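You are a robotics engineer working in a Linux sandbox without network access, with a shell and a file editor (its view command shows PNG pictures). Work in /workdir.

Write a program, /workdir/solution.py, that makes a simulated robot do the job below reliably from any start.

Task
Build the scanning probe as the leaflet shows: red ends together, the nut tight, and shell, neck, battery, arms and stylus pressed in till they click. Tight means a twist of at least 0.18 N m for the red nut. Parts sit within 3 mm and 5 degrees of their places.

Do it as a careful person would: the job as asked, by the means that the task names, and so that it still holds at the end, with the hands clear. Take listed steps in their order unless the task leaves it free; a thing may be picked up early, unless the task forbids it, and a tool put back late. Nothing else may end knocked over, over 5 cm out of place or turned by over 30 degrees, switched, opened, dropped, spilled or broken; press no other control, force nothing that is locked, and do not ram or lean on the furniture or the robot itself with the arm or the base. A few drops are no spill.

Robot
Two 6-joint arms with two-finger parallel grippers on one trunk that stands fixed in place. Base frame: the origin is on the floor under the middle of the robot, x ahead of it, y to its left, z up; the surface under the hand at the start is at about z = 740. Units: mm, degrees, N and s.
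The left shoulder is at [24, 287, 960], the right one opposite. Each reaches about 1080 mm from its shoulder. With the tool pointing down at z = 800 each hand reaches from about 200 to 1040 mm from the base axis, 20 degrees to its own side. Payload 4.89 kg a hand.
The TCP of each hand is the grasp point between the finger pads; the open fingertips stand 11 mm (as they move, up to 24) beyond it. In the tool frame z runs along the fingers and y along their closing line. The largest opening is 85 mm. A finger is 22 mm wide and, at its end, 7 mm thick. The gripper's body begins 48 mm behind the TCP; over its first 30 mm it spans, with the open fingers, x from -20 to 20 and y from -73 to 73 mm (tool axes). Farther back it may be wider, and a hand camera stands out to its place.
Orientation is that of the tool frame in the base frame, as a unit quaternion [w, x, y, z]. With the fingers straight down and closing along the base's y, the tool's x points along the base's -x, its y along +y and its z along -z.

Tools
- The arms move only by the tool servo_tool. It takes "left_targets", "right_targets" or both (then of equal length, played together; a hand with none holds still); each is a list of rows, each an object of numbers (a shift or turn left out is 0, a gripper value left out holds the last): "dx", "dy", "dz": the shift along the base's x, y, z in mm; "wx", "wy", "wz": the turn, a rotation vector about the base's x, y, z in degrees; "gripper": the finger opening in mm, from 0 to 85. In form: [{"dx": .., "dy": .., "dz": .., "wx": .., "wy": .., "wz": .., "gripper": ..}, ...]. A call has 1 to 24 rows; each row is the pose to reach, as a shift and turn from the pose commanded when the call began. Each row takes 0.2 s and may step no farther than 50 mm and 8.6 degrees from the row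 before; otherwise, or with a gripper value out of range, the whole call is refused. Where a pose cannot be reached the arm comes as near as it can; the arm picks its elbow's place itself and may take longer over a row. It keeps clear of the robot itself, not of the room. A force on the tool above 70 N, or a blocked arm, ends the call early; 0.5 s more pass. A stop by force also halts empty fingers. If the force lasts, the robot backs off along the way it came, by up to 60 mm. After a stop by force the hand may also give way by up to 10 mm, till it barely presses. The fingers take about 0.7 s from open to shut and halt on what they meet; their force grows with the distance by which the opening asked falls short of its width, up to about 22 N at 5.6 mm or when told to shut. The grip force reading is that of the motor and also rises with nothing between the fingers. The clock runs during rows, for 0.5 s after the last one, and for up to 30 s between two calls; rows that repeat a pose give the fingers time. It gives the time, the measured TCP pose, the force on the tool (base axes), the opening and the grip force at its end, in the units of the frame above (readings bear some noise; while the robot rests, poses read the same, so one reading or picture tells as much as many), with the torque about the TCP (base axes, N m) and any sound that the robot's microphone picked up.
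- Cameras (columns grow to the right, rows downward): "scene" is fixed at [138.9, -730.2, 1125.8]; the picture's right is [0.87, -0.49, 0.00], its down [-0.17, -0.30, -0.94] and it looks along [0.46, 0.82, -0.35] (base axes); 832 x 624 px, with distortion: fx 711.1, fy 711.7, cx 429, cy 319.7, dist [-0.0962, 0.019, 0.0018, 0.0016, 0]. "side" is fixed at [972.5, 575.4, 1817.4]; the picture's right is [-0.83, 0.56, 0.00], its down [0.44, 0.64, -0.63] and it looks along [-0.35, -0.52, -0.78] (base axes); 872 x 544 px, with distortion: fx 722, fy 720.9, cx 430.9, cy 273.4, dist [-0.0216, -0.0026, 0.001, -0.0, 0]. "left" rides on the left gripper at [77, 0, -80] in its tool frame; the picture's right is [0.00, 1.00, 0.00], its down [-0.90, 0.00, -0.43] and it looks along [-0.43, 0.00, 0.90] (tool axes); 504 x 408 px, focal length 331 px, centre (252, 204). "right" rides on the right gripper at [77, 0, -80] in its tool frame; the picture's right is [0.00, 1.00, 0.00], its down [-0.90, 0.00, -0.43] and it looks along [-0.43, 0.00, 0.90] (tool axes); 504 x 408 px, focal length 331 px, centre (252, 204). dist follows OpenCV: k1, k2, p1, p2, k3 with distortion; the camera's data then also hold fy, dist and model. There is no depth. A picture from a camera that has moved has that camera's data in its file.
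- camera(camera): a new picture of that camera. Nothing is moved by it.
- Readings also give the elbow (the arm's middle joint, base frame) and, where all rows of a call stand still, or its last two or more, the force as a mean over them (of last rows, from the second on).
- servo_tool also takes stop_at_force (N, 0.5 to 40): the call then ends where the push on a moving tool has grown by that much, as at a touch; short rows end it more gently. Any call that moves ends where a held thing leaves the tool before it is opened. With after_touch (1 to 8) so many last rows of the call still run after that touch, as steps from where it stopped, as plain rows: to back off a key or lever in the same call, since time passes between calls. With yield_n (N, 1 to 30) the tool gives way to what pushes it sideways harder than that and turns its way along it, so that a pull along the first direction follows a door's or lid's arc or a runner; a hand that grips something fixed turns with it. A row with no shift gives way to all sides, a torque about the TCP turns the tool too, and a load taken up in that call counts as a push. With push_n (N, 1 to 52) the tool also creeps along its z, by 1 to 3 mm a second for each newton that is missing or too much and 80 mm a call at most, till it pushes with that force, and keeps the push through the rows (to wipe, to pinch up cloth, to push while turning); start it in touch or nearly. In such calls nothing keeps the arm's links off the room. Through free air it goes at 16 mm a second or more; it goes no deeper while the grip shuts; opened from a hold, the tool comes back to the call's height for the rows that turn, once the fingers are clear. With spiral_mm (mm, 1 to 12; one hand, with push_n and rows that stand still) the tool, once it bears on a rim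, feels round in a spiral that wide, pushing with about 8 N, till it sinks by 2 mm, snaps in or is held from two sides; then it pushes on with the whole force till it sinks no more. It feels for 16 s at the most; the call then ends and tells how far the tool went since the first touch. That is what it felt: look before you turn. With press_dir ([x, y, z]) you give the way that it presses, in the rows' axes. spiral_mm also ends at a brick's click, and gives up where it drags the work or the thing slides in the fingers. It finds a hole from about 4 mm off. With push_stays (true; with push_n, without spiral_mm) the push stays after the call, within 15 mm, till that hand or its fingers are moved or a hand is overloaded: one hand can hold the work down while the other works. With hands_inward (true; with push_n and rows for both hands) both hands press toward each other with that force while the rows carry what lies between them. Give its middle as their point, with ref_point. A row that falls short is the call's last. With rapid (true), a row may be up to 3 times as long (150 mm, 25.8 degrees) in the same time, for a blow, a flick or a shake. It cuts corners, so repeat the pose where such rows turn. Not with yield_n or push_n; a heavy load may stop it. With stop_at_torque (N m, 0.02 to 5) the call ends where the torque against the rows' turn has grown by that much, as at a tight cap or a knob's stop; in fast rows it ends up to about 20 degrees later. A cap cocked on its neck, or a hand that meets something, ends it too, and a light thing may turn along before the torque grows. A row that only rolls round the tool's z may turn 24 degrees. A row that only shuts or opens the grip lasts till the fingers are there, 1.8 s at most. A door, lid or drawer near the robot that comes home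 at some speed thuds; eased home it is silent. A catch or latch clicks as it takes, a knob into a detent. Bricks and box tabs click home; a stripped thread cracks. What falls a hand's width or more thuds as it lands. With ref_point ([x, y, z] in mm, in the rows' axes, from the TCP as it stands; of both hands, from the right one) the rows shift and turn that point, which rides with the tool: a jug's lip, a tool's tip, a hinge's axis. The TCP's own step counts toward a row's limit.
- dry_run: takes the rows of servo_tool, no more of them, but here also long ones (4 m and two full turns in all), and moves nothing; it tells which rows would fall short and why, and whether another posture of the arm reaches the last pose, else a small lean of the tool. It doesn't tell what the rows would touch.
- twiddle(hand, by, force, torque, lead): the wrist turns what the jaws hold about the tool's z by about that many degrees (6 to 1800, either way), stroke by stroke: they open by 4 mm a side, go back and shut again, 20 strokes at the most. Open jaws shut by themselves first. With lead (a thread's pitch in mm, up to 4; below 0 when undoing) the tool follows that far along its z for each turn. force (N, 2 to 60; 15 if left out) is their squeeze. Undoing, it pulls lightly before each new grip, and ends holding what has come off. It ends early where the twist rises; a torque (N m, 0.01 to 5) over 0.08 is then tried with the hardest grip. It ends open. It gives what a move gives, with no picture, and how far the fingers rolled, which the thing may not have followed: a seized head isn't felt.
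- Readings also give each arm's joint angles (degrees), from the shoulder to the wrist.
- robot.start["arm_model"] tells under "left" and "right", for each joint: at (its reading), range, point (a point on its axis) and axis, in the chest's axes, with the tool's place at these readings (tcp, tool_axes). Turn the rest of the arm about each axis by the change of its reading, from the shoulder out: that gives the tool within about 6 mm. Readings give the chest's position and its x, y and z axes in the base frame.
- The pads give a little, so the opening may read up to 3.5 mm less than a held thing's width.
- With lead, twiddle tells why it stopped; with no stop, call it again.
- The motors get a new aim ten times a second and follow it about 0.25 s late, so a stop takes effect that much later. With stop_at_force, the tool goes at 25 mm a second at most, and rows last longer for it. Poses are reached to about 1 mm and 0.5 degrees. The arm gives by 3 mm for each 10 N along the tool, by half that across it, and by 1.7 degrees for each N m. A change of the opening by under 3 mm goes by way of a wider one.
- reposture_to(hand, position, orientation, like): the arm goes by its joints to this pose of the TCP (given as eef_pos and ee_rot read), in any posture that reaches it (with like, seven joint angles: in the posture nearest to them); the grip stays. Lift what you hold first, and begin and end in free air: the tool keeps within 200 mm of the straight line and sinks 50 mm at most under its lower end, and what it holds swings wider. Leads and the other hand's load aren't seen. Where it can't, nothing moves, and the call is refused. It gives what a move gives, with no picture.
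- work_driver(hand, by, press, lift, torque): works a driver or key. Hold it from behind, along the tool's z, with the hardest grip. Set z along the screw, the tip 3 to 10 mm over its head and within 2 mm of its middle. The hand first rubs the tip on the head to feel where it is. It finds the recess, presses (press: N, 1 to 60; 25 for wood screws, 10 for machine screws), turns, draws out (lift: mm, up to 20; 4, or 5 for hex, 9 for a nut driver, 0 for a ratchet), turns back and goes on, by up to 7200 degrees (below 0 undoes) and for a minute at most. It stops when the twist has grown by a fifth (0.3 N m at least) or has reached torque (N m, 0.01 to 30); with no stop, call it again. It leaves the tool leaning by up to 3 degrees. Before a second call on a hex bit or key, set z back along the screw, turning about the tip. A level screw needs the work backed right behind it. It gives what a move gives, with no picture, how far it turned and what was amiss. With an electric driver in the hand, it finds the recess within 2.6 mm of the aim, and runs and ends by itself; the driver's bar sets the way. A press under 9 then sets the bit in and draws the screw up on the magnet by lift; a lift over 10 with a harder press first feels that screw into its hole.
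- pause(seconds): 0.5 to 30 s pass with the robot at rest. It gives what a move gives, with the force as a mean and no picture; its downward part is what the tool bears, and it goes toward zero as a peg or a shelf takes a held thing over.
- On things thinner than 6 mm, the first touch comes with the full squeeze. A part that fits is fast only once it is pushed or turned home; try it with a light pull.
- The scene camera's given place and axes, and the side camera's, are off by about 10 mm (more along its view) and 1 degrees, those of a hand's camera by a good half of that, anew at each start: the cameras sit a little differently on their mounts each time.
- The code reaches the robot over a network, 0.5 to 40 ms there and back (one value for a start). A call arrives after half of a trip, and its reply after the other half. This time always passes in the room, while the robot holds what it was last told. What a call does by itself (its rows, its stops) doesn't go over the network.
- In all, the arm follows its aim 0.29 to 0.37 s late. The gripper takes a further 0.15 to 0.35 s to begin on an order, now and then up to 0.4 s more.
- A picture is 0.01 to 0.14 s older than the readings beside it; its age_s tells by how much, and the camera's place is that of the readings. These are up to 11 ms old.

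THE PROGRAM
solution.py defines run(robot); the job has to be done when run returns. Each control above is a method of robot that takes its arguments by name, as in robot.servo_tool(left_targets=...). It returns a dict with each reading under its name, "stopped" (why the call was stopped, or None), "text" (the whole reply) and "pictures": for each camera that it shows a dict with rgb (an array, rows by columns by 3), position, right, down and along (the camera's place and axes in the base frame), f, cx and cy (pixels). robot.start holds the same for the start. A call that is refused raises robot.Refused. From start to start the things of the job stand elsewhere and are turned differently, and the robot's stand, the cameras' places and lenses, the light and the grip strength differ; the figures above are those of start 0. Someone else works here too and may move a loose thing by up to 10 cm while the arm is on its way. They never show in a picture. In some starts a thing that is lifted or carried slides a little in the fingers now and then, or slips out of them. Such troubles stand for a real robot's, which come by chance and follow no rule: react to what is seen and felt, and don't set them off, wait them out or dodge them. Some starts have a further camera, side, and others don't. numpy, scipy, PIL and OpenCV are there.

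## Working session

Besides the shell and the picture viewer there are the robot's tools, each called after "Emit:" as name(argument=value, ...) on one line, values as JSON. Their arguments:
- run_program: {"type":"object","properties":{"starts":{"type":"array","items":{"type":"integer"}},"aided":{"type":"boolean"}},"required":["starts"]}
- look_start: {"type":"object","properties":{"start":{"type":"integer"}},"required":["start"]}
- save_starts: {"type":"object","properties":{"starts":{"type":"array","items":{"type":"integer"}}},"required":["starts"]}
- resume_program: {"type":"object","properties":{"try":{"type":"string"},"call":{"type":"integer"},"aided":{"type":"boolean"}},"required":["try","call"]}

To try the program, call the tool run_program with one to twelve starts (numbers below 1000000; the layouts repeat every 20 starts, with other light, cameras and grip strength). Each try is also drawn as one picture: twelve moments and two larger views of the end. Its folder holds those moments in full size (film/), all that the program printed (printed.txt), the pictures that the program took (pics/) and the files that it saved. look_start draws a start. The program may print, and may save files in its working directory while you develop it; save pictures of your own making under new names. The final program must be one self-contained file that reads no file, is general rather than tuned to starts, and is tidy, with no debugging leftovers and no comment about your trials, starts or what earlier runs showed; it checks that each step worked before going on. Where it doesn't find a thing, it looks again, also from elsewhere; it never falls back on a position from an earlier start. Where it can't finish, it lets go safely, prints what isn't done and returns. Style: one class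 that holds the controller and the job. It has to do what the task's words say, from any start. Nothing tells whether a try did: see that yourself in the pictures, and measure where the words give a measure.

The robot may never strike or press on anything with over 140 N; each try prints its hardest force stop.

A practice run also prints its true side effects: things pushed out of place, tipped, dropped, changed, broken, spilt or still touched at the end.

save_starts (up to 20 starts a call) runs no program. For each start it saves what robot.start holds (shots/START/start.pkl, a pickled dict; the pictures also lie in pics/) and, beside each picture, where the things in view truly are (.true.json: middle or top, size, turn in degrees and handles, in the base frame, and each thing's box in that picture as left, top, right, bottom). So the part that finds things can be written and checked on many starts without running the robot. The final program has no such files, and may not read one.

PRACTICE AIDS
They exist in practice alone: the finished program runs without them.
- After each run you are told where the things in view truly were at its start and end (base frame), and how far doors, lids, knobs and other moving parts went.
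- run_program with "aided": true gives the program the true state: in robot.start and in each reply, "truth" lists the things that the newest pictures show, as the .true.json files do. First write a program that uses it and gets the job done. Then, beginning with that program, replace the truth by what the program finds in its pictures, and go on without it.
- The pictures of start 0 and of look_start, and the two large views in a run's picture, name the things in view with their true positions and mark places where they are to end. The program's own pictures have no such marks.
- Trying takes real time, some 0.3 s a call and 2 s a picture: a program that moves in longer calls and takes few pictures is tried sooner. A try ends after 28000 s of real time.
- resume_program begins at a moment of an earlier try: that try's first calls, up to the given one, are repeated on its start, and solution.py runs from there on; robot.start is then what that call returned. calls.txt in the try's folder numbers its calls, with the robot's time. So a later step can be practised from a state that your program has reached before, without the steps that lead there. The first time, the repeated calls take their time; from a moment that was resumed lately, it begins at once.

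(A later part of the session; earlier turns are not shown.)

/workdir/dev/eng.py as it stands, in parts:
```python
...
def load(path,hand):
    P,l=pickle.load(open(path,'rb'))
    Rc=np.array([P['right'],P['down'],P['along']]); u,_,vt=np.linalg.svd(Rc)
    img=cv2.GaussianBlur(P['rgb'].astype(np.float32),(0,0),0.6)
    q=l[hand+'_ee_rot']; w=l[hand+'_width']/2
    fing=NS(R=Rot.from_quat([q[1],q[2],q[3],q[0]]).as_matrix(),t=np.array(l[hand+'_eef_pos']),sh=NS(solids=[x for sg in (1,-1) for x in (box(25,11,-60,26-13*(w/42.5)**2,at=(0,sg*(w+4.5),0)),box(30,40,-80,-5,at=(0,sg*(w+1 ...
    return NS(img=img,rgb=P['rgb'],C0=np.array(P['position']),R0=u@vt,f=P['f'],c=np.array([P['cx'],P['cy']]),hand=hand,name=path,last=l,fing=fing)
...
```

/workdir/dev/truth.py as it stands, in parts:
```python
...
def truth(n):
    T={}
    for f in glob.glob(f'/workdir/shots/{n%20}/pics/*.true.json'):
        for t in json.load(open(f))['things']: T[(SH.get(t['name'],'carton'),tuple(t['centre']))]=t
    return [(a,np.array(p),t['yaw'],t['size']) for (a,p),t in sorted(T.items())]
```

```bash
cd /workdir/dev; cat eng.py fit4.py fit5.py truth.py; python3 -c "
import pickle
d=pickle.load(open('dims.pkl','rb'))
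import numpy as np
np.set_printoptions(precision=2,suppress=True,linewidth=200)
print(d)"
```

```text
import numpy as np, cv2, pickle, glob
from types import SimpleNamespace as NS
from scipy.spatial.transform import Rotation as Rot
np.set_printoptions(precision=2,suppress=True,linewidth=200)
def turn(v): return Rot.from_rotvec(np.array(v,float),degrees=True).as_matrix()
def Rz(a): return turn([0,0,a])
def unit(v): return v/np.maximum(np.linalg.norm(v,axis=-1,keepdims=True),1e-12)
I3=np.eye(3)
AX=np.array([[0,0,1.],[0,1,0],[-1,0,0]])
def rect(w,d,cut=0.01):
    a,b=w/2,d/2
    return np.array([(a,b-cut),(a-cut,b),(cut-a,b),(-a,b-cut),(-a,cut-b),(cut-a,-b),(a-cut,-b),(a,cut-b)])
def ring(r,n=32):
    t=np.arange(n)*2*np.pi/n
    return np.c_[np.cos(t),np.sin(t)]*r*1.003
def loft(sections,at=(0,0,0),axes=I3,crisp=()):
    V=np.array([np.c_[p,np.full(len(p),z)] for p,z in sections])@axes.T+at
    W=np.roll(V,-1,1); side=unit(np.cross(W[1:]-V[:-1],V[1:]-W[:-1])); cap=np.broadcast_to(axes[:,2],V[:1].shape)
    faces=np.concatenate([-cap,side,cap]); cr=np.zeros((2*len(V)-1,V.shape[1]),bool); cr[list(crisp)]=True
    cat=lambda a,b: np.concatenate([a,b]).reshape(-1,3)
    N=np.r_[side.reshape(-1,3),[-axes[:,2],axes[:,2]]]; P=V.reshape(-1,3); mid=P.mean(0)
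    return NS(a=cat(V,V[:-1]),b=cat(W,V[1:]),n1=cat(faces[:-1],side),n2=cat(faces[1:],np.roll(side,1,1)),crisp=cr.ravel(),N=N,d=(P@N.T).max(0),V=V,mid=mid,rad=np.linalg.norm(P-mid,axis=1).max())
def box(w,d,z0,z1,c=0,c0=None,cut=None,**k):
    c0=c if c0 is None else c0; cut=max(c,0.01) if cut is None else cut
    s=([(rect(w-2*c0,d-2*c0,max(cut-c0,0.01)),z0)] if c0 else [])+[(rect(w,d,cut),z0+c0),(rect(w,d,cut),z1-c)]+([(rect(w-2*c,d-2*c,max(cut-c,0.01)),z1)] if c else [])
    return loft(s,**k)
def rod(r,z0,z1,c=0,c0=None,**k):
    c0=c if c0 is None else c0
    return loft(([(ring(r-c0),z0)] if c0 else [])+[(ring(r),z0+c0),(ring(r),z1-c)]+([(ring(r-c),z1)] if c else []),**k)
def mark(poly,z,**k): return loft([(poly,z),(poly,z+0.02)],**k)
def shape(solids):
    return NS(solids=solids,**{k:np.concatenate([getattr(s,k) for s in solids]) for k in ('a','b','n1','n2','crisp')})
def hidden(solids,pts,eye,shrink):
    out=np.zeros(len(pts),bool); ray=unit(pts-eye)
    for s in solids:
        m=(np.linalg.norm(np.cross(ray,s.mid-eye),axis=1)<s.rad-shrink)&~out
        if not m.any(): continue
        a=pts[m]@s.N.T-(s.d-shrink); b=s.N@eye-(s.d-shrink)
        t=a/np.where(np.abs(a-b)<1e-9,1e-9,a-b)
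        out[m]=np.where(a>0,np.where(b>0,2,t),0).max(1)<np.where((b>0)&(a<=0),t,1).min(1)
    return out
def load(path,hand):
    P,l=pickle.load(open(path,'rb'))
    Rc=np.array([P['right'],P['down'],P['along']]); u,_,vt=np.linalg.svd(Rc)
    img=cv2.GaussianBlur(P['rgb'].astype(np.float32),(0,0),0.6)
    q=l[hand+'_ee_rot']; w=l[hand+'_width']/2
    fing=NS(R=Rot.from_quat([q[1],q[2],q[3],q[0]]).as_matrix(),t=np.array(l[hand+'_eef_pos']),sh=NS(solids=[x for sg in (1,-1) for x in (box(25,11,-60,26-13*(w/42.5)**2,at=(0,sg*(w+4.5),0)),box(30,40,-80,-5,at=(0,sg*(w+19),0)))]))
    return NS(img=img,rgb=P['rgb'],C0=np.array(P['position']),R0=u@vt,f=P['f'],c=np.array([P['cx'],P['cy']]),hand=hand,name=path,last=l,fing=fing)
def cam(v,k): return v.C0+v.R0.T@k[:3],turn(k[3:6])@v.R0,v.f*(1+k[6]/100)
def project(v,k,X):
    C,R,f=cam(v,k); Y=(X-C)@R.T
    return Y[...,:2]/Y[...,2:]*f+v.c-0.5+k[7:9]
def trace(v,k,b,others,gap=3):
    C,R,f=cam(v,k); eye=b.R.T@(C-b.t); s=b.sh; to=eye-s.a
    f1,f2=(s.n1*to).sum(1)>0,(s.n2*to).sum(1)>0
    e=np.flatnonzero((f1!=f2)|(s.crisp&f1))
    d=project(v,k,s.b[e]@b.R.T+b.t)-project(v,k,s.a[e]@b.R.T+b.t); L=np.minimum(np.linalg.norm(d,axis=1),600); S=np.cumsum(L)
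    at=np.arange(gap/2,S[-1],gap); j=np.searchsorted(S,at); t=(1-(S[j]-at)/L[j])[:,None]; e=e[j]
    pts=s.a[e]*(1-t)+s.b[e]*t; X=pts@b.R.T+b.t; u=project(v,k,X)
    ok=(u>4).all(1)&(u<2*v.c-5).all(1)&((X-C)@R[2]>20)
    ok[ok]=~hidden(s.solids,pts[ok],eye,0.25)
    for o in others+[v.fing]:
        if o is not b and ok.any(): ok[ok]=~hidden(o.sh.solids,(X[ok]-o.t)@o.R,o.R.T@(C-o.t),-1)
    return NS(e=e[ok],t=t[ok],pts=pts[ok],u=u[ok],d=unit(d[j][ok]))
def measure(v,m,reach):
    u,d=m.u,m.d; n=np.c_[-d[:,1],d[:,0]]
    off=np.arange(-reach-1,reach+1.01,0.25); prof=0
    for a in (-1.,0,1.):
        q=(u[:,None]+off[None,:,None]*n[:,None]+a*d[:,None]).astype(np.float32)
        prof=prof+cv2.remap(v.img,q[...,0],q[...,1],cv2.INTER_CUBIC,borderMode=cv2.BORDER_REPLICATE)/3
    g=np.linalg.norm(prof[:,4:]-prof[:,:-4],axis=2); off=off[2:-2]
    peak=(g[:,1:-1]>=g[:,:-2])&(g[:,1:-1]>g[:,2:])
    sc=peak*g[:,1:-1]*np.exp(-0.5*(off[1:-1]/reach*1.5)**2)
    j=sc.argmax(1)+1; i=np.arange(len(j)); a,b,c=g[i,j-1],g[i,j],g[i,j+1]
    m.s=off[j]+0.25*np.clip(0.5*(a-c)/np.minimum(a-2*b+c,-1e-6),-1,1)
    m.w=np.clip((b-4)/14,0,1)*(sc.max(1)>0); m.n=n; m.q=u+m.s[:,None]*n
    return m
def draw(v,k,bodies,zoom=4,half=120,gamma=0.6,reach=2,others=()):
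    us=[trace(v,k,b,list(bodies)+list(others)) for b in bodies]; us=[measure(v,m,reach) for m in us if len(m.u)]
    c=np.concatenate([m.u for m in us]); c=((c.min(0)+c.max(0))/2).astype(int)
    x0,y0=c-half
    M=np.array([[zoom,0,-zoom*x0],[0,zoom,-zoom*y0]],float)
    im=cv2.warpAffine((255*(v.rgb/255)**gamma).astype(np.uint8),M,(int(2*half*zoom),int(2*half*zoom)),flags=cv2.INTER_CUBIC)
    for m in us:
        for a,s,ww in zip(m.u,m.s,m.w):
            col=(0,255,0) if ww>0.3 and abs(s)<0.6 else (255,0,0) if ww>0.3 else (255,255,0)
            cv2.circle(im,tuple(int(z) for z in (a-(x0,y0))*zoom*8),9,col,-1,cv2.LINE_AA,3)
    return im[::-1,::-1]
def bundle(views,K,bodies,reaches,ksig,dims=False,verbose=True):
    K0={h:k*(ksig<0.01) for h,k in K.items()}; K={h:k.copy() for h,k in K.items()}; hs=list(K); nk=9
    for reach in reaches:
        M=[]
        for v in views:
            for i,b in enumerate(bodies):
                if 30<(b.t-v.C0)@v.R0[2]<350 and np.all(np.abs(project(v,K[v.hand],b.t)-v.c)<v.c+30):
                    m=trace(v,K[v.hand],b,bodies)
                    if len(m.u): M.append((v,i,measure(v,m,reach)))
        st=np.cumsum([nk*len(hs)]+[6+(len(b.p) if dims else 0) for b in bodies]); n=st[-1]
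        if dims:
            for b in bodies:
                alt=[shape(b.fn(NS(**{**b.p,a:b.p[a]+0.01}))) for a in b.p]
                b.da=np.stack([(s.a-b.sh.a)*100 for s in alt],-1); b.db=np.stack([(s.b-b.sh.b)*100 for s in alt],-1)
        for it in range(3):
            H=np.zeros((n,n)); g=np.zeros(n); res={}
            for v,i,m in M:
                b=bodies[i]; k=K[v.hand]; C,R,f=cam(v,k); D=(b.sh.a[m.e]*(1-m.t)+b.sh.b[m.e]*m.t)@b.R.T; Y=(D+b.t-C)@R.T; u=Y[:,:2]/Y[:,2:]
                r=((u*f+v.c-0.5+k[7:9]-m.q)*m.n).sum(1); a=(u*m.n).sum(1)
                JY=np.c_[m.n,-a]*f/Y[:,2:]; JX=JY@R
                J=np.c_[-JX@v.R0.T,np.radians(np.cross(Y,JY)),a*v.f/100,m.n,JX,np.radians(np.cross(D,JX))]
                if dims: J=np.c_[J,np.einsum('ni,nij->nj',JX@b.R,b.da[m.e]*(1-m.t[...,None])+b.db[m.e]*m.t[...,None])]
                ww=m.w/(1+(r/max(0.4,reach/3))**2)**(1 if it<1 else 2)
                ww=ww/(1+ww.sum()/150)
                ix=np.r_[nk*hs.index(v.hand)+np.arange(nk),np.arange(st[i],st[i+1])]
                H[np.ix_(ix,ix)]+=J.T@(J*ww[:,None]); g[ix]+=J.T@(ww*r); res.setdefault(b.name,[]).append(r[m.w>0.5])
            x=np.concatenate([K[h]-K0[h] for h in hs]+[np.r_[b.t-b.t0,Rot.from_matrix(b.R@b.R0.T).as_rotvec(degrees=True),[b.p[a]-b.p0[a] for a in b.p] if dims else []] for b in bodies])
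            P=1/np.concatenate([ksig]*len(hs)+[np.r_[b.sig,np.full(len(b.p) if dims else 0,1.0)] for b in bodies])**2
            dx=-np.linalg.solve(H+np.diag(P),g+P*x)
            for j,h in enumerate(hs): K[h]+=dx[nk*j:nk*j+nk]
            for j,b in enumerate(bodies):
                d=dx[st[j]:st[j+1]]; b.t=b.t+d[:3]; b.R=turn(d[3:6])@b.R
                if dims: b.p={a:max(b.p[a]+e,0.05) if a.startswith('c') else b.p[a]+e for a,e in zip(b.p,d[6:])}; b.sh=shape(b.fn(NS(**b.p)))
        if verbose: print(reach,K)
    if verbose: print({a:float(np.median(abs(np.concatenate(r))).round(2)) for a,r in res.items()})
    return K
from eng import *
def hub(p): return [box(p.w,p.w,0,p.h,crisp=[1]),mark(rect(p.hole,p.hole),p.h)]+[mark(ring(p.r),p.w/2,axes=Rz(a)@AX,at=(0,0,p.hz)) for a in (0,90,180,270)]
def base(p): return [box(p.L,p.W,0,p.h,p.c,p.c0,p.cut),box(p.L2,p.W2,p.h,p.h2,p.c2,0),rod(p.ro,p.h2,p.rh,p.c3,0,at=(p.rx,0,0)),mark(ring(p.ri),p.rh-.2,at=(p.rx,0,0)),
   box(p.sw,p.sl,p.h2,p.sh,at=(p.sx,0,0),crisp=[1]),mark(rect(p.swi,p.sli),p.sh,at=(p.sx,0,0)),box(p.qo,p.qo,p.h2,p.qh,p.c4,0,0.01,at=(p.qx,0,0)),mark(rect(p.qi,p.qi),p.qh-.2,at=(p.qx,0,0))]
def shell(p): return [box(p.L,p.W,0,p.h,p.c,0,0.01),box(p.qo,p.qo,p.h,p.qh,p.c2,0,0.01,at=(p.qx,0,0),crisp=[1]),mark(rect(p.qi,p.qi),p.qh-.2,at=(p.qx,0,0)),
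   box(p.bl,p.bw,p.h,p.bh,p.c2,0,0.01,at=(p.bx,0,0),crisp=[1]),mark(rect(p.bli,p.bwi),p.bh-.2,at=(p.bx,0,0)),box(p.nl+2,p.nw,p.n0,p.n1,p.c3,at=(p.L/2+p.nl/2-1,0,0)),
   mark(ring(p.r),p.L/2+p.nl,axes=AX,at=(0,0,p.hz))]+[box(p.gw,p.gl,p.h,p.gh,at=(x,0,0)) for x in (p.g1,p.g2)]
def battery(p): return [box(p.L,p.W,0,p.h,p.c,p.c0,p.cut),box(p.L+p.e,p.W+p.e,p.z0,p.z1,cut=p.cut2)]
def camm(p): return [box(p.w,p.w,0,p.h,p.c),rod(p.r,p.h,p.h2)]
def laser(p): return [rod(p.r,0,p.h,p.c),rod(p.r2,p.h,p.h2,p.c2,0)]
def nut(p): return [rod(p.r,p.z0,p.h,p.c),mark(ring(p.ri),p.h),rod(p.r2,0,p.z0,p.c2)]
def board(p): return [box(p.t,p.w,4,p.h,p.c),box(p.pw,p.pl,0,p.ph,p.c2),box(p.sw,p.sl,p.ph,p.sh),box(p.t+p.e,p.kw,p.k0,p.k1)]
def neck(p): return [box(p.w,p.w,0,p.h,p.c),rod(p.r,p.h,p.h2,p.c2,0),box(p.q,p.q,p.h2,p.h3,p.c3,0),rod(p.tr,p.h3,p.h4,p.c4,0)]
def arm(p): return [rod(p.pr,-p.a,0,p.c,0,axes=AX),loft([(ring(p.r),-p.b),(ring(p.kr),-p.a-p.k),(ring(p.kr-p.c1),-p.a)],axes=AX),rod(p.r,-p.e,-p.b,axes=AX),rod(p.hr,-p.d,-p.e,p.c2,axes=AX)]+[rod(p.dr,8,p.dz,at=(-p.dx,0,0),axes=turn([a,0,0])) for a in (0,90,180,270)]
def stylus(p): return [rod(p.pr,-p.a,0,p.c,0,axes=AX),loft([(ring(p.kr),-p.k),(ring(p.r),-p.b),(ring(p.r),-p.a-p.c2),(ring(p.r-p.c2),-p.a)],axes=AX),rod(p.sr,-p.bx,-p.k,axes=AX),loft([(ring(p.br*np.cos(t)),p.br*np.sin(t)-p.bx) for t in np.radians(np.arange(-75,76,25))],axes=AX)]
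R3='/workdir/runs/003_start0/';R4='/workdir/runs/004_start0/'
T={'hub':(hub,dict(w=46,h=22,hole=11.5,r=4.5,hz=11),[435,-341.3,740,170.8],R4+'hub_[0-5]','right'),
'base':(base,dict(L=140,W=56,cut=3,c=3,c0=3,h=16,L2=131,W2=47,h2=21,c2=1,c3=.5,c4=.5,ro=14.7,ri=11.7,rh=28,rx=-43,sw=11,sl=41,sx=0,sh=30,swi=5.5,sli=35.5,qo=37.5,qi=31.5,qx=43,qh=28),[512.4,-147.2,740,-105.3],R4+'base_[0-5]','right'),
'cam':(camm,dict(w=30,h=28,c=1,r=9,h2=30),[752.5,-20.2,740,7.2],R4+'cam_[1-3]','right'),
'arm':(arm,dict(pr=4,a=12,c=.5,r=7,kr=9,k=1,c1=1,b=23,e=70,d=91,hr=9,c2=1,dr=4.5,dz=9.2,dx=82),[696.6,-305.5,763.9,0],R4+'arm_[0-4]','right'),
'stylus':(stylus,dict(pr=3,a=9,c=.5,c2=.5,r=8,b=37.5,k=44,kr=3,sr=1.6,br=2.8,bx=75.5),[572.5,-335.5,764.3,0],R4+'stylus_[0-4]','right'),
'shell':(shell,dict(L=140,W=56,h=44,c=1.5,c2=.5,c3=1,qo=35.5,qi=29.5,qx=-33,qh=51,bl=55.5,bw=41.5,bli=49.5,bwi=35.5,bx=35,bh=50,nl=16,nw=24,n0=9,n1=33,g1=23,g2=47,gw=4,gl=8,gh=44.4,r=3.5,hz=21),[403.6,195.2,740,-120],R3+'shell_[0-4]','left'),
'battery':(battery,dict(L=48,W=34,cut=3,c=3,c0=3,h=26,e=.6,z0=18,z1=21,cut2=3),[584.8,14.8,740,10.4],R3+'battery_[0-4]','left'),
'laser':(laser,dict(r=11,h=27,c=.5,r2=10.6,h2=30,c2=.5),[683.4,84.1,740,0],R3+'laser_?','left'),
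'nut':(nut,dict(r=13.4,z0=5,h=16,c=.5,ri=4.2,r2=9,c2=.5),[632.2,-66.2,740,0],R3+'nut_?','left'),
'board':(board,dict(t=4,w=34,h=35,c=.4,pw=40,pl=48,ph=4,c2=.5,sw=11,sl=41,sh=14,e=.5,kw=14,k0=17,k1=30),[539.7,201.5,740,90],R3+'board_?','left'),
'neck':(neck,dict(w=28,h=8,c=.5,r=14,h2=64,c2=1,q=10.5,h3=84,c3=.5,tr=4,h4=100,c4=1),[546.5,109.2,740,60.3],R3+'neck_?','left')}
def body(n):
    fn,d,p=T[n][:3]; p=np.array(p,float); return NS(name=n,fn=fn,p=dict(d),p0=dict(d),sh=shape(fn(NS(**d))),R=Rz(p[3]),t=p[:3].copy(),R0=Rz(p[3]),t0=p[:3].copy(),sig=np.array([1,1,0.01 if n not in('arm','stylus') else 1,.01,.01,1]))
if __name__=='__main__':
    views=[load(f,'left') for n in ('shell','board','neck','laser','battery','nut','cam') for f in sorted(glob.glob(R3+n+'_?.pkl'))]+[load(f,'right') for f in sorted(glob.glob(R4+'*.pkl'))]
    K={h:np.r_[k,0,0] for h,k in pickle.load(open('k0.pkl','rb'))[0].items()}
    ks=np.array([4,4,4,.6,.6,.6,.001,.001,.001])
    B=[body(n) for n in T]
    K=bundle(views,K,B,(3,2),ks)
    K=bundle(views,K,B,(3,2,2,1.5,1.5),ks,True)
    for b in B:
        print(b.name,b.t,np.degrees(np.arctan2(b.R[1,0],b.R[0,0])).round(2),' '.join(f'{a}={x:.2f}' for a,x in b.p.items()))
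        n=b.name; vs=[load(f,T[n][4]) for f in sorted(glob.glob(T[n][3]+'.pkl'))]
        ims=[draw(v,K[v.hand],[b],2 if n in('base','shell') else 4 if n not in('arm','stylus','neck') else 3,160 if n in('base','shell') else 80 if n not in('arm','stylus','neck') else 106) for v in vs[:3]]
        cv2.imwrite(f'/tmp/fit_{n}.png',np.hstack(ims)[...,::-1])
    pickle.dump((K,{b.name:(b.p,b.R,b.t) for b in B}),open('dims.pkl','wb'))
    bundle(views,K,B,(1.5,1.5),np.array([4,4,4,.6,.6,.6,2,2,2]),True)
from eng import *
import fit4, ex2
K,D=pickle.load(open('dims.pkl','rb'))
R4=fit4.R4
def cradle(p): return [box(p.pw,p.pl,0,p.ph,crisp=[1],at=(p.px,0,0))]+[box(p.t,p.sl,p.ph,p.sh,at=(x,0,0),crisp=[1]) for x in (p.x1,p.x2)]+[box(p.t,p.pt,p.sh,p.top,at=(x,y*p.y,0),crisp=[1]) for x in (p.x1,p.x2) for y in (1,-1)]
def rack(p): return [box(p.pw,p.pl,0,p.ph,crisp=[1],at=(p.px,75,0))]+[box(p.t,p.sl,p.ph,p.sh,at=(x,75,0),crisp=[1]) for x in (p.x1,p.x2)]+[box(p.t,p.pt,p.sh,p.top,at=(x,y*p.y+k*p.pitch,0),crisp=[1]) for x in (p.x1,p.x2) for y in (1,-1) for k in range(2)]
for n,fn,d in (('stylus',cradle,dict(pw=30,pl=38,ph=4,px=-24,t=6,sl=31,sh=16,x1=-14,x2=-33,pt=3,top=23,y=10.2)),('arm',rack,dict(pw=50,pl=190,ph=4,px=-46,t=6,sl=183,sh=16,x1=-28,x2=-65,pt=3,top=23,y=9,pitch=50))):
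    _,R,t=D[n]; o=ex2.body(n,t,R,(.01,)*6); o.p0=dict(o.p)
    b=NS(name='c',fn=fn,p=dict(d),p0=dict(d),sh=shape(fn(NS(**d))),R=I3,R0=I3,t=np.r_[t[:2],740.],t0=np.r_[t[:2],740.],sig=np.full(6,.01))
    vs=[load(f,'right') for f in sorted(glob.glob(R4+n+'_[0-4].pkl'))]
    bundle(vs,K,[b,o],(3,3,2,2,2),np.full(9,1e-3),True,False)
    print(n,t,' '.join(f'{a}={x:.2f}' for a,x in b.p.items()))
    cv2.imwrite(f'/tmp/c_{n}.png',np.hstack([draw(v,K['right'],[b],5,60,others=[o]) for v in vs[:3]])[...,::-1])
import json,glob,numpy as np
SH={'scanner base':'base','laser module':'laser','camera module':'camera','circuit board':'board','target hub':'hub','scanner shell':'shell','scanner neck':'neck','grey battery':'battery','red nut':'nut','probe stylus':'stylus','target arm':'arm','scanner leaflet':'leaflet'}
def truth(n):
    T={}
    for f in glob.glob(f'/workdir/shots/{n%20}/pics/*.true.json'):
        for t in json.load(open(f))['things']: T[(SH.get(t['name'],'carton'),tuple(t['centre']))]=t
    return [(a,np.array(p),t['yaw'],t['size']) for (a,p),t in sorted(T.items())]
({'left': array([  0.79,   4.41, -10.  ,  -0.37,  -0.21,  -0.21,   0.  ,  -0.  ,   0.  ]), 'right': array([-0.97, -1.73, -8.78,  0.06,  0.84,  0.1 ,  0.  , -0.  , -0.  ])}, {'hub': ({'w': np.float64(45.53425426288084), 'h': np.float64(22.276121658747293), 'hole': np.float64(11.680896421823556), 'r': np.float64(4.31156300685888), 'hz': np.float64(10.838082374613352)}, array([[-0.99, -0.16,  0.  ],
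       [ 0.16, -0.99,  0.  ],
       [ 0.  ,  0.  ,  1.  ]]), array([ 434.86, -341.22,  740.  ])), 'base': ({'L': np.float64(140.20772556529639), 'W': np.float64(56.208639246303576), 'cut': np.float64(3.4109185229433816), 'c': np.float64(0.8382450054774886), 'c0': np.float64(4.216504441788295), 'h': np.float64(16.49152806879774), 'L2': np.float64(131.17696760436047), 'W2': np.float64(47.063352602813865), 'h2': np.float64(21.515683523534435), 'c2': np.float64(1.488178793392648), 'c3': np.float64(0.6604794604014028), 'c4': np.float64(0.10357456185416017), 'ro': np.float64(14.643114897541617), 'ri': np.float64(11.535788323560253), 'rh': np.float64(28.132431522230387), 'rx': np.float64(-42.96471071479489), 'sw': np.float64(10.799156132378632), 'sl': np.float64(40.958967834176605), 'sx': np.float64(0.014597119950197492), 'sh': np.float64(30.330070134579405), 'swi': np.float64(6.586475436426512), 'sli': np.float64(36.28172143847272), 'qo': np.float64(36.934543507058216), 'qi': np.float64(32.622203836600995), 'qx': np.float64(42.07095192554593), 'qh': np.float64(28.02118229080083)}, array([[-0.26,  0.96,  0.  ],
       [-0.96, -0.26,  0.  ],
       [ 0.  ,  0.  ,  1.  ]]), array([ 512.42, -147.21,  740.  ])), 'cam': ({'w': np.float64(29.99864365534044), 'h': np.float64(28.852566838170212), 'c': np.float64(1.470882252820706), 'r': np.float64(8.952696999140084), 'h2': np.float64(30.452681189132168)}, array([[ 0.99, -0.12, -0.  ],
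       [ 0.12,  0.99, -0.  ],
       [ 0.  ,  0.  ,  1.  ]]), array([752.18, -20.46, 740.  ])), 'arm': ({'pr': np.float64(3.894821985861039), 'a': np.float64(11.42948345212924), 'c': np.float64(0.6505475615985759), 'r': np.float64(6.688927128526595), 'kr': np.float64(8.920163174075181), 'k': np.float64(1.6761460581339125), 'c1': np.float64(0.5666272913367754), 'b': np.float64(23.08960756892118), 'e': np.float64(70.89182120212288), 'd': np.float64(91.14116186887831), 'hr': np.float64(8.725678540699093), 'c2': np.float64(0.678934433149782), 'dr': np.float64(4.604131428985368), 'dz': np.float64(8.856494937173409), 'dx': np.float64(81.94455785784899)}, array([[ 1., -0.,  0.],
       [ 0.,  1., -0.],
       [-0.,  0.,  1.]]), array([ 696.91, -305.82,  763.52])), 'stylus': ({'pr': np.float64(3.007528820359691), 'a': np.float64(9.60371534244144), 'c': np.float64(0.7822780999924686), 'c2': np.float64(0.6675137092533636), 'r': np.float64(8.140651125927453), 'b': np.float64(37.5786875524398), 'k': np.float64(43.9753618325686), 'kr': np.float64(2.8157862790025443), 'sr': np.float64(1.6380025875358715), 'br': np.float64(2.7728612726785653), 'bx': np.float64(75.96510817150839)}, array([[ 1.,  0., -0.],
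       [-0.,  1.,  0.],
       [ 0., -0.,  1.]]), array([ 573.19, -335.54,  764.25])), 'shell': ({'L': np.float64(139.63583562981026), 'W': np.float64(55.423994958433866), 'h': np.float64(43.882063971716995), 'c': np.float64(2.118917053579055), 'c2': np.float64(0.11548620883738629), 'c3': np.float64(0.9254809298961428), 'qo': np.float64(34.46843536134337), 'qi': np.float64(29.61440277601104), 'qx': np.float64(-32.56266288233117), 'qh': np.float64(51.52716246788868), 'bl': np.float64(54.970820460235), 'bw': np.float64(40.69196032062849), 'bli': np.float64(50.96390024986706), 'bwi': np.float64(35.72050331234899), 'bx': np.float64(35.04785035204197), 'bh': np.float64(49.82754919671273), 'nl': np.float64(15.348568405576902), 'nw': np.float64(24.13336351065743), 'n0': np.float64(9.034971713375347), 'n1': np.float64(33.1707337495751), 'g1': np.float64(23.0), 'g2': np.float64(47.0), 'gw': np.float64(4.0), 'gl': np.float64(8.0), 'gh': np.float64(44.4), 'r': np.float64(3.6443274543873834), 'hz': np.float64(21.38420496709963)}, array([[-0.5 ,  0.87,  0.  ],
       [-0.87, -0.5 ,  0.  ],
       [ 0.  , -0.  ,  1.  ]]), array([403.44, 195.33, 740.  ])), 'battery': ({'L': np.float64(47.853991405920745), 'W': np.float64(34.072387238815224), 'cut': np.float64(3.1220204381127874), 'c': np.float64(2.333657529785424), 'c0': np.float64(1.8021835565118378), 'h': np.float64(26.939385627736176), 'e': np.float64(0.8596009748917045), 'z0': np.float64(18.78120074101889), 'z1': np.float64(21.398609208626976), 'cut2': np.float64(3.121175389375126)}, array([[ 0.98, -0.18,  0.  ],
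       [ 0.18,  0.98,  0.  ],
       [-0.  , -0.  ,  1.  ]]), array([584.82,  14.79, 740.  ])), 'laser': ({'r': np.float64(10.818597846908904), 'h': np.float64(27.809893864504826), 'c': np.float64(1.7418661959102506), 'r2': np.float64(10.632363480414995), 'h2': np.float64(30.31276257773981), 'c2': np.float64(0.09474009763976089)}, array([[ 1.,  0., -0.],
       [-0.,  1., -0.],
       [ 0.,  0.,  1.]]), array([683.42,  83.98, 740.  ])), 'nut': ({'r': np.float64(13.567258990374135), 'z0': np.float64(5.5110888877711), 'h': np.float64(16.856264408732702), 'c': np.float64(1.0118406375477085), 'ri': np.float64(4.219198157739992), 'r2': np.float64(8.35736249554741), 'c2': np.float64(0.92438494541279)}, array([[ 1.,  0., -0.],
       [-0.,  1.,  0.],
       [ 0., -0.,  1.]]), array([632.44, -66.45, 740.  ])), 'board': ({'t': np.float64(4.083245893401598), 'w': np.float64(33.73392768371548), 'h': np.float64(36.11159513797105), 'c': np.float64(0.6161380797985848), 'pw': np.float64(39.72493402650348), 'pl': np.float64(47.892470725753604), 'ph': np.float64(4.925523923073009), 'c2': np.float64(0.9763502272843683), 'sw': np.float64(11.232991533721686), 'sl': np.float64(41.43463422316023), 'sh': np.float64(13.682504777848132), 'e': np.float64(0.4179223399302604), 'kw': np.float64(13.910857273709228), 'k0': np.float64(17.84529526904762), 'k1': np.float64(30.024201493743096)}, array([[-0., -1.,  0.],
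       [ 1., -0., -0.],
       [ 0.,  0.,  1.]]), array([539.48, 201.22, 740.  ])), 'neck': ({'w': np.float64(28.150962729802945), 'h': np.float64(10.871214261439023), 'c': np.float64(1.917542108287151), 'r': np.float64(14.316946333616848), 'h2': np.float64(64.7436739935138), 'c2': np.float64(1.6367752445363482), 'q': np.float64(10.886223478058122), 'h3': np.float64(83.94919190593731), 'c3': np.float64(1.0411614123640873), 'tr': np.float64(3.7514875764006996), 'h4': np.float64(100.56767825520136), 'c4': np.float64(0.6810816272871093)}, array([[ 0.5 , -0.87,  0.  ],
       [ 0.87,  0.5 , -0.  ],
       [ 0.  ,  0.  ,  1.  ]]), array([546.5 , 109.21, 740.  ]))})
```

View /workdir/start0/pics/000_scene.png

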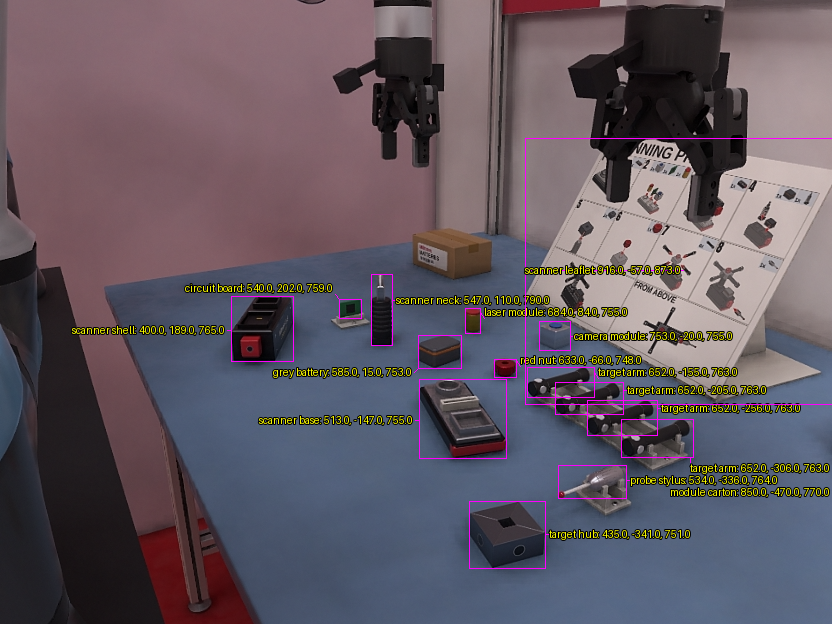

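```bash
cd /workdir; cat runs/009_start0/solution.py; cat solution.py; ls runs/010_start101 runs/009_start0 runs/008_start0
```

```text
import sys; sys.path.insert(0,'/workdir/dev')
from ex2 import *
def run(robot):
    x=Y(robot); L,Rr='left','right'; T0=time.time()
    x.go(L,[550,450,1000],DOWN)
    x.pick(Rr,(512.42,-147.21),74.77,56,743)
    x.over(Rr,[420,-20,768],frame(90),830); x.go(Rr,[420,-20,758],stop_at_force=4); x.st(Rr,'set'); x.grip(Rr,75)
    b=body('base',[420,-20,740],-90)
    x.look(Rr,[420,-20,760],frame(90,0),180,'b1',g=85,z=830); x.fit([eng.load('b1.pkl',Rr)],[b]); by=yawof(b)
    x.over(Rr,[500,-300,950],DOWN)
    def insert(h,name,p,R,u,depth,force=8,miss=(0,0,0),spiral=True):
        u=np.array(u,float); gap=lambda: (p-x.pose(h)[0])@u
        a=np.cross(u,R[:,1]); c=np.cross(u,a)
        for k,(i,j) in enumerate([(0,0),(0,0),(1,0),(-1,0),(0,1),(0,-1),(1,1),(1,-1),(-1,1),(-1,-1)]):
            q=p+i*a+j*c+(np.array(miss) if k==0 else 0)
            x.fine(h,q-u*(depth+2.5),R); x.go(h,q+3*u,R,step=2,stop_at_force=4); x.st(h,name+' in %d gap %.1f'%(k,gap()))
            if gap()>depth-1.5 and k==0 and spiral:
                x.rel(h,n=3,push_n=force,spiral_mm=3,press_dir=[float(e) for e in u]); x.st(h,'spiral gap %.1f'%gap())
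            if gap()<depth-1.5:
                for n in range(14):
                    x.rel(h,u*1.2,hold=2); x.st(h,' push gap %.1f'%gap())
                    if -np.array(x.last[h+'_mean force'])@u>force: break
                if gap()<2: return True
            x.rel(h,-u*6)
        raise SystemExit(name+' failed')
    def put(h,name,xy,yaw,w,tipup,zseat,depth,z=900,**k):
        p=np.r_[xy[:2],740+zseat+tipup+tip(w)]; R=frame(yaw)
        x.over(h,p+[0,0,depth+15],R,z=z); x.pic(h,name+'_above'); insert(h,name,p,R,[0,0,-1],depth,**k); x.rel(h,(0,0,3)); return p,R
    x.pick(L,(403.44,195.33),-119.94,56,755); p,R=put(L,'shell',b.t,by,56,15,16,40)
    x.grip(L,75); x.go(L,p+[0,0,80])
    sh=body('shell',b.t+[0,0,16],by); vs=[]
    for i,(yw,pt) in enumerate([(0,20),(-90,20),(90,20)]):
        x.look(L,b.t+b.R@[-10,0,60],frame(yw,pt),135,'sh%d'%i,g=85,z=860); vs.append(eng.load('sh%d.pkl'%i,L))
    x.fit(vs,[sh]); by=yawof(sh); ax=sh.t+sh.R@[-32.8,0,0]
    x.pick(L,(546.5,109.21),60.05-90,28,775,z=960); p,R=put(L,'neck',ax,by,28,35,60,7,z=960,miss=(1,1,0))
    x.grip(L,46); x.go(L,p+[0,0,100])
    nk=body('neck',np.r_[ax[:2],800],by); vs=[]
    for i,(yw,pt) in enumerate([(0,-10),(-90,-10),(90,-10)]):
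        x.look(L,nk.t+[0,0,50],frame(yw,pt),200,'nk%d'%i,g=85,z=950); vs.append(eng.load('nk%d.pkl'%i,L))
    x.fit(vs,[sh,nk]); print('neck in shell',sh.R.T@(nk.t-sh.t))
    x.over(L,[500,300,1000],DOWN,z=1000)
    x.pick(Rr,(434.86,-341.22),170.93-90,46,745); p,R=put(Rr,'hub',nk.t,by+180,46,5,124,20,z=990,miss=(1,0,0))
    x.grip(Rr,64); x.go(Rr,p+[0,0,60])
    x.pick(Rr,(632.44,-66.45),0,27,745.5,z=960)
    p=np.r_[nk.t[:2],886+5.5+tip(27)]; R=frame(195)
    x.over(Rr,p+[0,0,30],R,z=960); x.fine(Rr,p+[0,0,18],R); x.pic(Rr,'nut_above'); x.go(Rr,p-[0,0,4],R,step=2,stop_at_force=4); x.st(Rr,'nut down, seat '+str(p))
    for i in range(14):
        x.rel(Rr,w=(0,0,-170),n=9,push_n=4,stop_at_torque=0.1); x.st(Rr,'turn a'); stop=x.last['stopped']
        if not stop: x.rel(Rr,w=(0,0,-130),n=7,push_n=4,stop_at_torque=0.1); x.st(Rr,'turn b'); stop=x.last['stopped']
        if stop or x.pose(Rr)[0][2]<p[2]-3: break
        q=x.pose(Rr)[0]; x.rel(Rr,(0,0,1.5),g=37); x.go(Rr,[p[0],p[1],q[2]],R,astep=8); x.pic(Rr,'nut_%d'%i); x.grip(Rr,0)
    x.rel(Rr,n=3,push_n=15); x.st(Rr,'pushed')
    for i in range(12):
        x.rel(Rr,w=(0,0,-3),n=1,hold=3,push_n=15); x.st(Rr,'tighten')
        if abs(x.last[Rr+'_ft_torque'][2])>0.27: break
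    x.rel(Rr,(0,0,6)); x.grip(Rr,45); x.go(Rr,p+[0,0,80])
    x.look(Rr,[420,11,860],frame(90,-20),170,'nut_on',g=85,z=960)
    sh=body('shell',sh.t,by,(3,3,.3,.01,.01,5)); hb=body('hub',np.r_[p[:2],864.3],by,(3,3,.3,.01,.01,5)); nt=body('nut',np.r_[p[:2],886],0)
    x.fit([eng.load('nut_on.pkl',Rr)],[sh,hb,nt],(10,6,3,2,2))
    x.over(Rr,[500,-300,980],DOWN,z=980)
    pn=np.r_[hb.t[:2],886+5.5+tip(27)]; hy=yawof(hb)
    x.over(L,pn+[0,0,30],frame(-60),z=980,g=45); x.fine(L,pn,frame(-60)); x.grip(L,0); x.st(L,'holds nut')
    def side(tipw,w,cx,d,name,face,dirn,depth,miss=(0,0,0)):
        Rg=frame(0,-30); pg=np.array(tipw)+[cx,0,-d]-tip(w)*Rg[:,2]-11*Rg[:,0]
        x.over(Rr,pg+[0,0,20],Rg,z=900,g=w+12); x.go(Rr,pg,Rg,step=4,stop_at_force=6); x.fine(Rr,pg,Rg)
        x.grip(Rr,0); x.st(Rr,'gripped'); q,Q=x.pose(Rr)
        off=Q.T@(np.array(tipw)-q); off[1]=0
        x.go(Rr,q+[0,0,25],Q,step=8)
        Rt=Rz(dirn)@Q; u=Rz(dirn)@[1,0,0]; pt=face-Rt@off
        x.over(Rr,pt-50*u,Rt,z=900); x.pic(Rr,name+'_far'); x.go(Rr,pt-6*u,Rt); x.pic(Rr,name+'_near'); x.pic(L,name+'_nearL')
        insert(Rr,name,pt+depth*u,Rt,u,depth,10,miss); x.st(L,'left'); x.pic(Rr,name+'_in')
        for i in range(6):
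            x.rel(Rr,-u*1.2,hold=2); x.st(Rr,'pull depth %.1f'%((x.pose(Rr)[0]-pt)@u))
            if np.array(x.last[Rr+'_ft_force'])@u>4: break
        x.rel(Rr,u*1.2); x.grip(Rr,w+22); q=x.pose(Rr)[0]; x.go(Rr,q-35*Rt[:,2]); x.go(Rr,q-90*u+[0,0,60])
    for k in range(4):
        dirn=hy+180
        side((696.9,-305.8+50.3*k,763.3),14,-52.7,13,'arm%d'%k,hb.t+[0,0,10.8]-23*(Rz(dirn)@[1,0,0]),dirn,11.5,miss=(1.2,0,0.8) if k==1 else (0,0,0))
        x.over(Rr,[500,-300,950],frame(45,-20),z=950)
        x.grip(L,40); x.go(L,pn,frame(30)); x.fine(L,pn,frame(30)); x.grip(L,0)
        for j in range(3): x.rel(L,w=(0,0,-30),n=5); x.st(L,'rotate')
        x.look(Rr,[420,-30,860],frame(90,-30),190,'rot%d'%k,g=85,z=950)
        hb=body('hub',hb.t,hy,(3,3,.3,.01,.01,5)); x.fit([eng.load('rot%d.pkl'%k,Rr)],[hb],(10,6,3,2,2)); hy=yawof(hb)
    sh=body('shell',hb.t+hb.R@[32.8,0,-108],hy); x.look(Rr,[420,-100,780],frame(90,-25),170,'nose',g=85,z=900); x.fit([eng.load('nose.pkl',Rr)],[sh],(10,6,3,2,2))
    side((573.2,-335.5,764.2),16,-26.6,4.5,'stylus',sh.t+sh.R@[85.5,0,21],yawof(sh)+180,9.6)
    x.grip(L,50); x.go(L,pn+[0,0,100]); print('real',time.time()-T0)
import sys; sys.path.insert(0,'/workdir/dev')
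from ex2 import *
def run(robot):
    x=Y(robot); T0=time.time(); H=('left','right'); print(T0%10000)
    def both(T,step=70,astep=18):
        P={}; n=1
        for h,(p,R) in zip(H,T):
            p0,R0=x.pose(h); l0,y0=x.split(R0); l1,y1=x.split(R); q=x.last[h+'_joint angles']
            yq=(q[6]-q[0])*(1 if h=='left' else -1); y0=yq+(y0-yq+180)%360-180; y1=x.unwrap(h,p,y1)
            n=max(n,int(np.ceil(max(np.linalg.norm(p-p0)/step,(np.linalg.norm(l1-l0)+abs(y1-y0))/astep)))); P[h]=(p0,R0,np.array(p,float),l0,l1,y0,y1)
        rows={h+'_targets':[{a:float(b) for a,b in zip(('dx','dy','dz','wx','wy','wz'),(*((p-p0)*t),*vec(turn(l0+(l1-l0)*t)@Rz(y0+(y1-y0)*t)@DOWN@R0.T)))} for t in list(np.arange(1,n+1)/n)+[1,1]] for h,(p0,R0,p,l0,l1,y0,y1) in P.items()}
        x.last=robot.servo_tool(rapid=True,**rows); x.note()
        for h,(p,R) in zip(H,T): print(h,x.last['time'],x.pose(h)[0]-p,vec(x.pose(h)[1]@R.T),round(time.time()-T0,1))
    truth=list(robot.start['truth']); k=0
    def shoot():
        nonlocal k
        for h in H:
            r=robot.camera(camera=h); P=r['pictures'][h]; truth.extend(r.get('truth',[]))
            pickle.dump((P,{a:v for a,v in x.last.items() if a!='pictures'}),open(f's{k}_{h}.pkl','wb')); Image.fromarray(P['rgb']).save(f's{k}_{h}.png')
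        k+=1
    for X_,yl,yr in ((700,330,-110),(700,110,-330),(480,110,-330),(480,330,-110)):
        both([([X_,yl,1050],frame(0,14)),([X_,yr,1050],frame(0,14))]); shoot()
    bd=np.array([t for t in truth if t['name']=='circuit board'][0]['centre']); st=bd+[10,-538,0]
    for yaw,pitch,d in ((0,0,200),(80,10,170),(-80,10,170)):
        T=[]
        for h,c in zip(H,(bd,st)):
            R=frame(yaw,pitch); T.append((c-d*(R@CAMA)-R@CAMP+[0,0,30],R))
        both(T); shoot()
    pickle.dump(truth,open('truth.pkl','wb')); print('real',time.time()-T0)
runs/008_start0:
arm0_at.pkl
arm0_at.png
arm0_far.pkl
arm0_far.png
arm0_held.pkl
arm0_held.png
arm0_in.pkl
arm0_in.png
arm0_inL.pkl
arm0_inL.png
arm0_near.pkl
arm0_near.png
arm0_nearL.pkl
arm0_nearL.png
arm1_at.pkl
arm1_at.png
arm1_far.pkl
arm1_far.png
arm1_held.pkl
arm1_held.png
arm1_in.pkl
arm1_in.png
arm1_inL.pkl
arm1_inL.png
arm1_near.pkl
arm1_near.png
arm1_nearL.pkl
arm1_nearL.png
arm2_at.pkl
arm2_at.png
arm2_far.pkl
arm2_far.png
arm2_held.pkl
arm2_held.png
arm2_in.pkl
arm2_in.png
arm2_inL.pkl
arm2_inL.png
arm2_near.pkl
arm2_near.png
arm2_nearL.pkl
arm2_nearL.png
arm3_at.pkl
arm3_at.png
arm3_far.pkl
arm3_far.png
arm3_held.pkl
arm3_held.png
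arm3_in.pkl
arm3_in.png
arm3_inL.pkl
arm3_inL.png
arm3_near.pkl
arm3_near.png
arm3_nearL.pkl
arm3_nearL.png
b0.pkl
b0.png
b1.pkl
b1.png
calls.txt
film.png
nose.pkl
nose.png
nut_0.pkl
nut_0.png
nut_1.pkl
nut_1.png
nut_2.pkl
nut_2.png
nut_3.pkl
nut_3.png
nut_4.pkl
nut_4.png
nut_above.pkl
nut_above.png
nut_on.pkl
nut_on.png
printed.txt
rot0.pkl
rot0.png
rot1.pkl
rot1.png
rot2.pkl
rot2.png
rot3.pkl
rot3.png
solution.py
stylus_at.pkl
stylus_at.png
stylus_far.pkl
stylus_far.png
stylus_held.pkl
stylus_held.png
stylus_in.pkl
stylus_in.png
stylus_inL.pkl
stylus_inL.png
stylus_near.pkl
stylus_near.png
stylus_nearL.pkl
stylus_nearL.png

runs/009_start0:
arm0_far.pkl
arm0_far.png
arm0_in.pkl
arm0_in.png
arm0_near.pkl
arm0_near.png
arm0_nearL.pkl
arm0_nearL.png
arm1_far.pkl
arm1_far.png
arm1_in.pkl
arm1_in.png
arm1_near.pkl
arm1_near.png
arm1_nearL.pkl
arm1_nearL.png
arm2_far.pkl
arm2_far.png
arm2_in.pkl
arm2_in.png
arm2_near.pkl
arm2_near.png
arm2_nearL.pkl
arm2_nearL.png
arm3_far.pkl
arm3_far.png
arm3_in.pkl
arm3_in.png
arm3_near.pkl
arm3_near.png
arm3_nearL.pkl
arm3_nearL.png
b1.pkl
b1.png
calls.txt
film
film.png
hub_above.pkl
hub_above.png
neck_above.pkl
neck_above.png
nk0.pkl
nk0.png
nk1.pkl
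nk1.png
nk2.pkl
nk2.png
nose.pkl
nose.png
nut_0.pkl
nut_0.png
nut_1.pkl
nut_1.png
nut_2.pkl
nut_2.png
nut_3.pkl
nut_3.png
nut_4.pkl
nut_4.png
nut_5.pkl
nut_5.png
nut_6.pkl
nut_6.png
nut_above.pkl
nut_above.png
nut_on.pkl
nut_on.png
pics
printed.txt
rot0.pkl
rot0.png
rot1.pkl
rot1.png
rot2.pkl
rot2.png
rot3.pkl
rot3.png
sh0.pkl
sh0.png
sh1.pkl
sh1.png
sh2.pkl
sh2.png
shell_above.pkl
shell_above.png
solution.py
stylus_far.pkl
stylus_far.png
stylus_in.pkl
stylus_in.png
stylus_near.pkl
stylus_near.png
stylus_nearL.pkl
stylus_nearL.png

runs/010_start101:
calls.txt
film
film.png
pics
printed.txt
s0_left.pkl
s0_left.png
s0_right.pkl
s0_right.png
s1_left.pkl
s1_left.png
s1_right.pkl
s1_right.png
s2_left.pkl
s2_left.png
s2_right.pkl
s2_right.png
s3_left.pkl
s3_left.png
s3_right.pkl
s3_right.png
s4_left.pkl
s4_left.png
s4_right.pkl
s4_right.png
s5_left.pkl
s5_left.png
s5_right.pkl
s5_right.png
s6_left.pkl
s6_left.png
s6_right.pkl
s6_right.png
solution.py
truth.pkl
```

```bash
cd /workdir/dev; python3 -c "
from truth import *
for n in range(20):
    print(n,' '.join(f'{a[:4]}({p[0]:.0f},{p[1]:.0f},{y:.0f})' for a,p,y,s in truth(n) if a not in('arm',)))
print([ (a,s) for a,p,y,s in truth(0)])
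"
```

```text
0 base(513,-147,-105) batt(585,15,10) boar(540,202,-90) came(753,-20,-173) cart(850,-470,-95) hub(435,-341,171) lase(684,84,137) leaf(916,-57,-95) neck(547,110,60) nut(633,-66,-150) shel(400,189,-120) styl(534,-336,-90)
1 base(597,24,88) batt(499,187,-123) boar(540,252,-90) came(502,-78,-62) cart(830,430,-84) hub(523,38,103) lase(672,101,78) leaf(912,30,-103) neck(671,-32,169) nut(729,-82,90) shel(665,217,-138) styl(534,-286,-90)
2 base(483,-89,-6) batt(646,367,-87) boar(540,302,-90) came(606,256,-177) cart(850,-370,-95) hub(454,-168,-11) lase(506,192,-162) leaf(844,28,-100) neck(337,89,-36) nut(678,75,-167) shel(535,56,-58) styl(534,-236,-90)
3 base(589,-49,-103) batt(537,192,-155) boar(690,352,-90) came(764,208,162) hub(686,137,-49) lase(858,95,-162) neck(902,206,75) nut(774,87,-30) shel(827,376,98) styl(684,-186,-90)
4 base(599,-40,74) batt(425,112,-95) boar(540,152,-90) came(453,-116,-98) cart(850,-520,-95) hub(540,-282,-53) lase(681,-18,52) leaf(901,7,-98) neck(730,34,-154) nut(414,-28,-35) shel(663,190,151) styl(534,-386,-90)
5 base(458,180,-61) batt(643,119,-107) boar(540,302,-90) came(354,213,-80) cart(830,480,-84) hub(558,-70,102) lase(559,59,-174) leaf(878,-56,-91) neck(652,-316,-132) nut(739,134,129) shel(716,296,15) styl(534,-236,-90)
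6 base(803,263,-3) batt(743,173,-66) boar(690,302,-90) came(810,345,-15) cart(980,480,-84) hub(676,-324,-8) lase(708,91,152) neck(653,-48,-96) nut(564,-6,-106) shel(546,118,57) styl(684,-236,-90)
7 base(472,-132,50) batt(728,-18,-170) boar(540,152,-90) came(469,192,68) cart(830,330,-84) hub(444,-343,75) lase(610,-140,93) leaf(895,-38,-88) neck(690,61,54) nut(741,-127,-20) shel(600,23,84) styl(534,-386,-90)
8 base(479,-128,-28) batt(553,68,156) boar(540,252,-90) came(410,207,-11) cart(850,-420,-95) hub(545,-392,136) lase(689,229,145) leaf(917,23,-94) neck(550,-18,-166) nut(418,124,156) shel(467,360,-150) styl(534,-286,-90)
9 base(481,-55,-5) batt(558,40,36) boar(490,202,-90) came(553,196,121) cart(800,-470,-95) hub(432,-203,-3) lase(664,130,-142) leaf(849,-98,-90) neck(690,7,-172) nut(693,-358,-31) shel(347,71,96) styl(484,-336,-90)
10 base(652,155,21) batt(489,55,121) boar(540,252,-90) came(537,-150,-146) cart(850,-420,-95) hub(604,-16,-36) lase(528,172,-77) leaf(909,25,-86) neck(437,-77,43) nut(469,-359,166) shel(714,5,93) styl(534,-286,-90)
11 base(444,26,45) batt(635,74,-72) boar(540,252,-90) came(551,101,-76) cart(830,430,-84) cart(850,-420,-95) hub(555,16,0) lase(692,81,73) neck(385,-177,-120) nut(736,-5,11) shel(666,310,30) styl(534,-286,-90)
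12 base(651,115,-99) batt(387,192,178) boar(590,352,-90) came(457,412,64) cart(880,530,-84) cart(900,-320,-95) hub(467,-165,94) lase(516,122,-96) neck(794,249,46) nut(538,210,62) shel(702,337,99) styl(584,-186,-90)
13 base(682,-49,-93) batt(773,-55,-56) boar(640,202,-90) came(560,-59,170) hub(658,-192,-163) lase(603,-119,-67) neck(671,94,-148) nut(836,-172,-129) shel(785,153,-95) styl(634,-336,-90)
14 base(724,-83,74) batt(554,226,-100) boar(640,152,-90) came(630,-239,-167) hub(591,-19,-174) lase(834,122,-4) neck(406,-199,-122) nut(587,67,15) shel(717,156,-89) styl(634,-386,-90)
15 base(515,206,-51) batt(560,13,-75) boar(590,302,-90) came(731,202,16) cart(880,480,-84) hub(394,-208,100) lase(699,78,-80) neck(638,12,-148) nut(646,146,-20) shel(705,360,85) styl(584,-236,-90)
16 base(636,178,-170) batt(685,303,96) boar(590,302,-90) came(714,20,-22) cart(880,480,-84) hub(583,-353,-140) lase(768,37,141) leaf(933,79,-88) neck(536,-1,-107) nut(645,17,-101) shel(619,411,3) styl(584,-236,-90)
17 base(563,97,-77) batt(804,97,94) boar(640,302,-90) came(758,209,119) hub(596,-85,73) lase(626,369,24) neck(695,67,-83) nut(639,72,97) shel(510,287,108) styl(634,-236,-90)
18 base(595,-120,16) batt(453,-32,109) boar(490,152,-90) came(393,78,-155) cart(800,-520,-95) hub(552,-449,37) lase(524,-215,-11) leaf(842,-134,-104) neck(476,47,-65) nut(577,88,-8) shel(584,237,167) styl(484,-386,-90)
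19 base(535,139,-102) batt(423,344,-104) boar(540,352,-90) came(669,220,178) cart(830,530,-84) hub(533,4,142) lase(439,63,102) leaf(880,81,-92) neck(690,104,114) nut(657,167,172) shel(675,347,14) styl(534,-186,-90)
[('arm', [18.0, 18.0, 92.0]), ('arm', [18.0, 18.0, 92.0]), ('arm', [18.0, 18.0, 92.0]), ('arm', [18.0, 18.0, 92.0]), ('base', [140.0, 56.0, 30.0]), ('battery', [48.0, 34.0, 26.0]), ('board', [4.0, 34.0, 31.0]), ('camera', [30.0, 30.0, 30.0]), ('carton', [130.0, 90.0, 60.0]), ('hub', [46.0, 46.0, 22.0]), ('laser', [22.0, 22.0, 30.0]), ('leaflet', [420.0, 193.0, 265.0]), ('neck', [28.0, 28.0, 100.0]), ('nut', [27.0, 27.0, 16.0]), ('shell', [156.0, 56.0, 51.0]), ('stylus', [16.0, 16.0, 79.0])]
```

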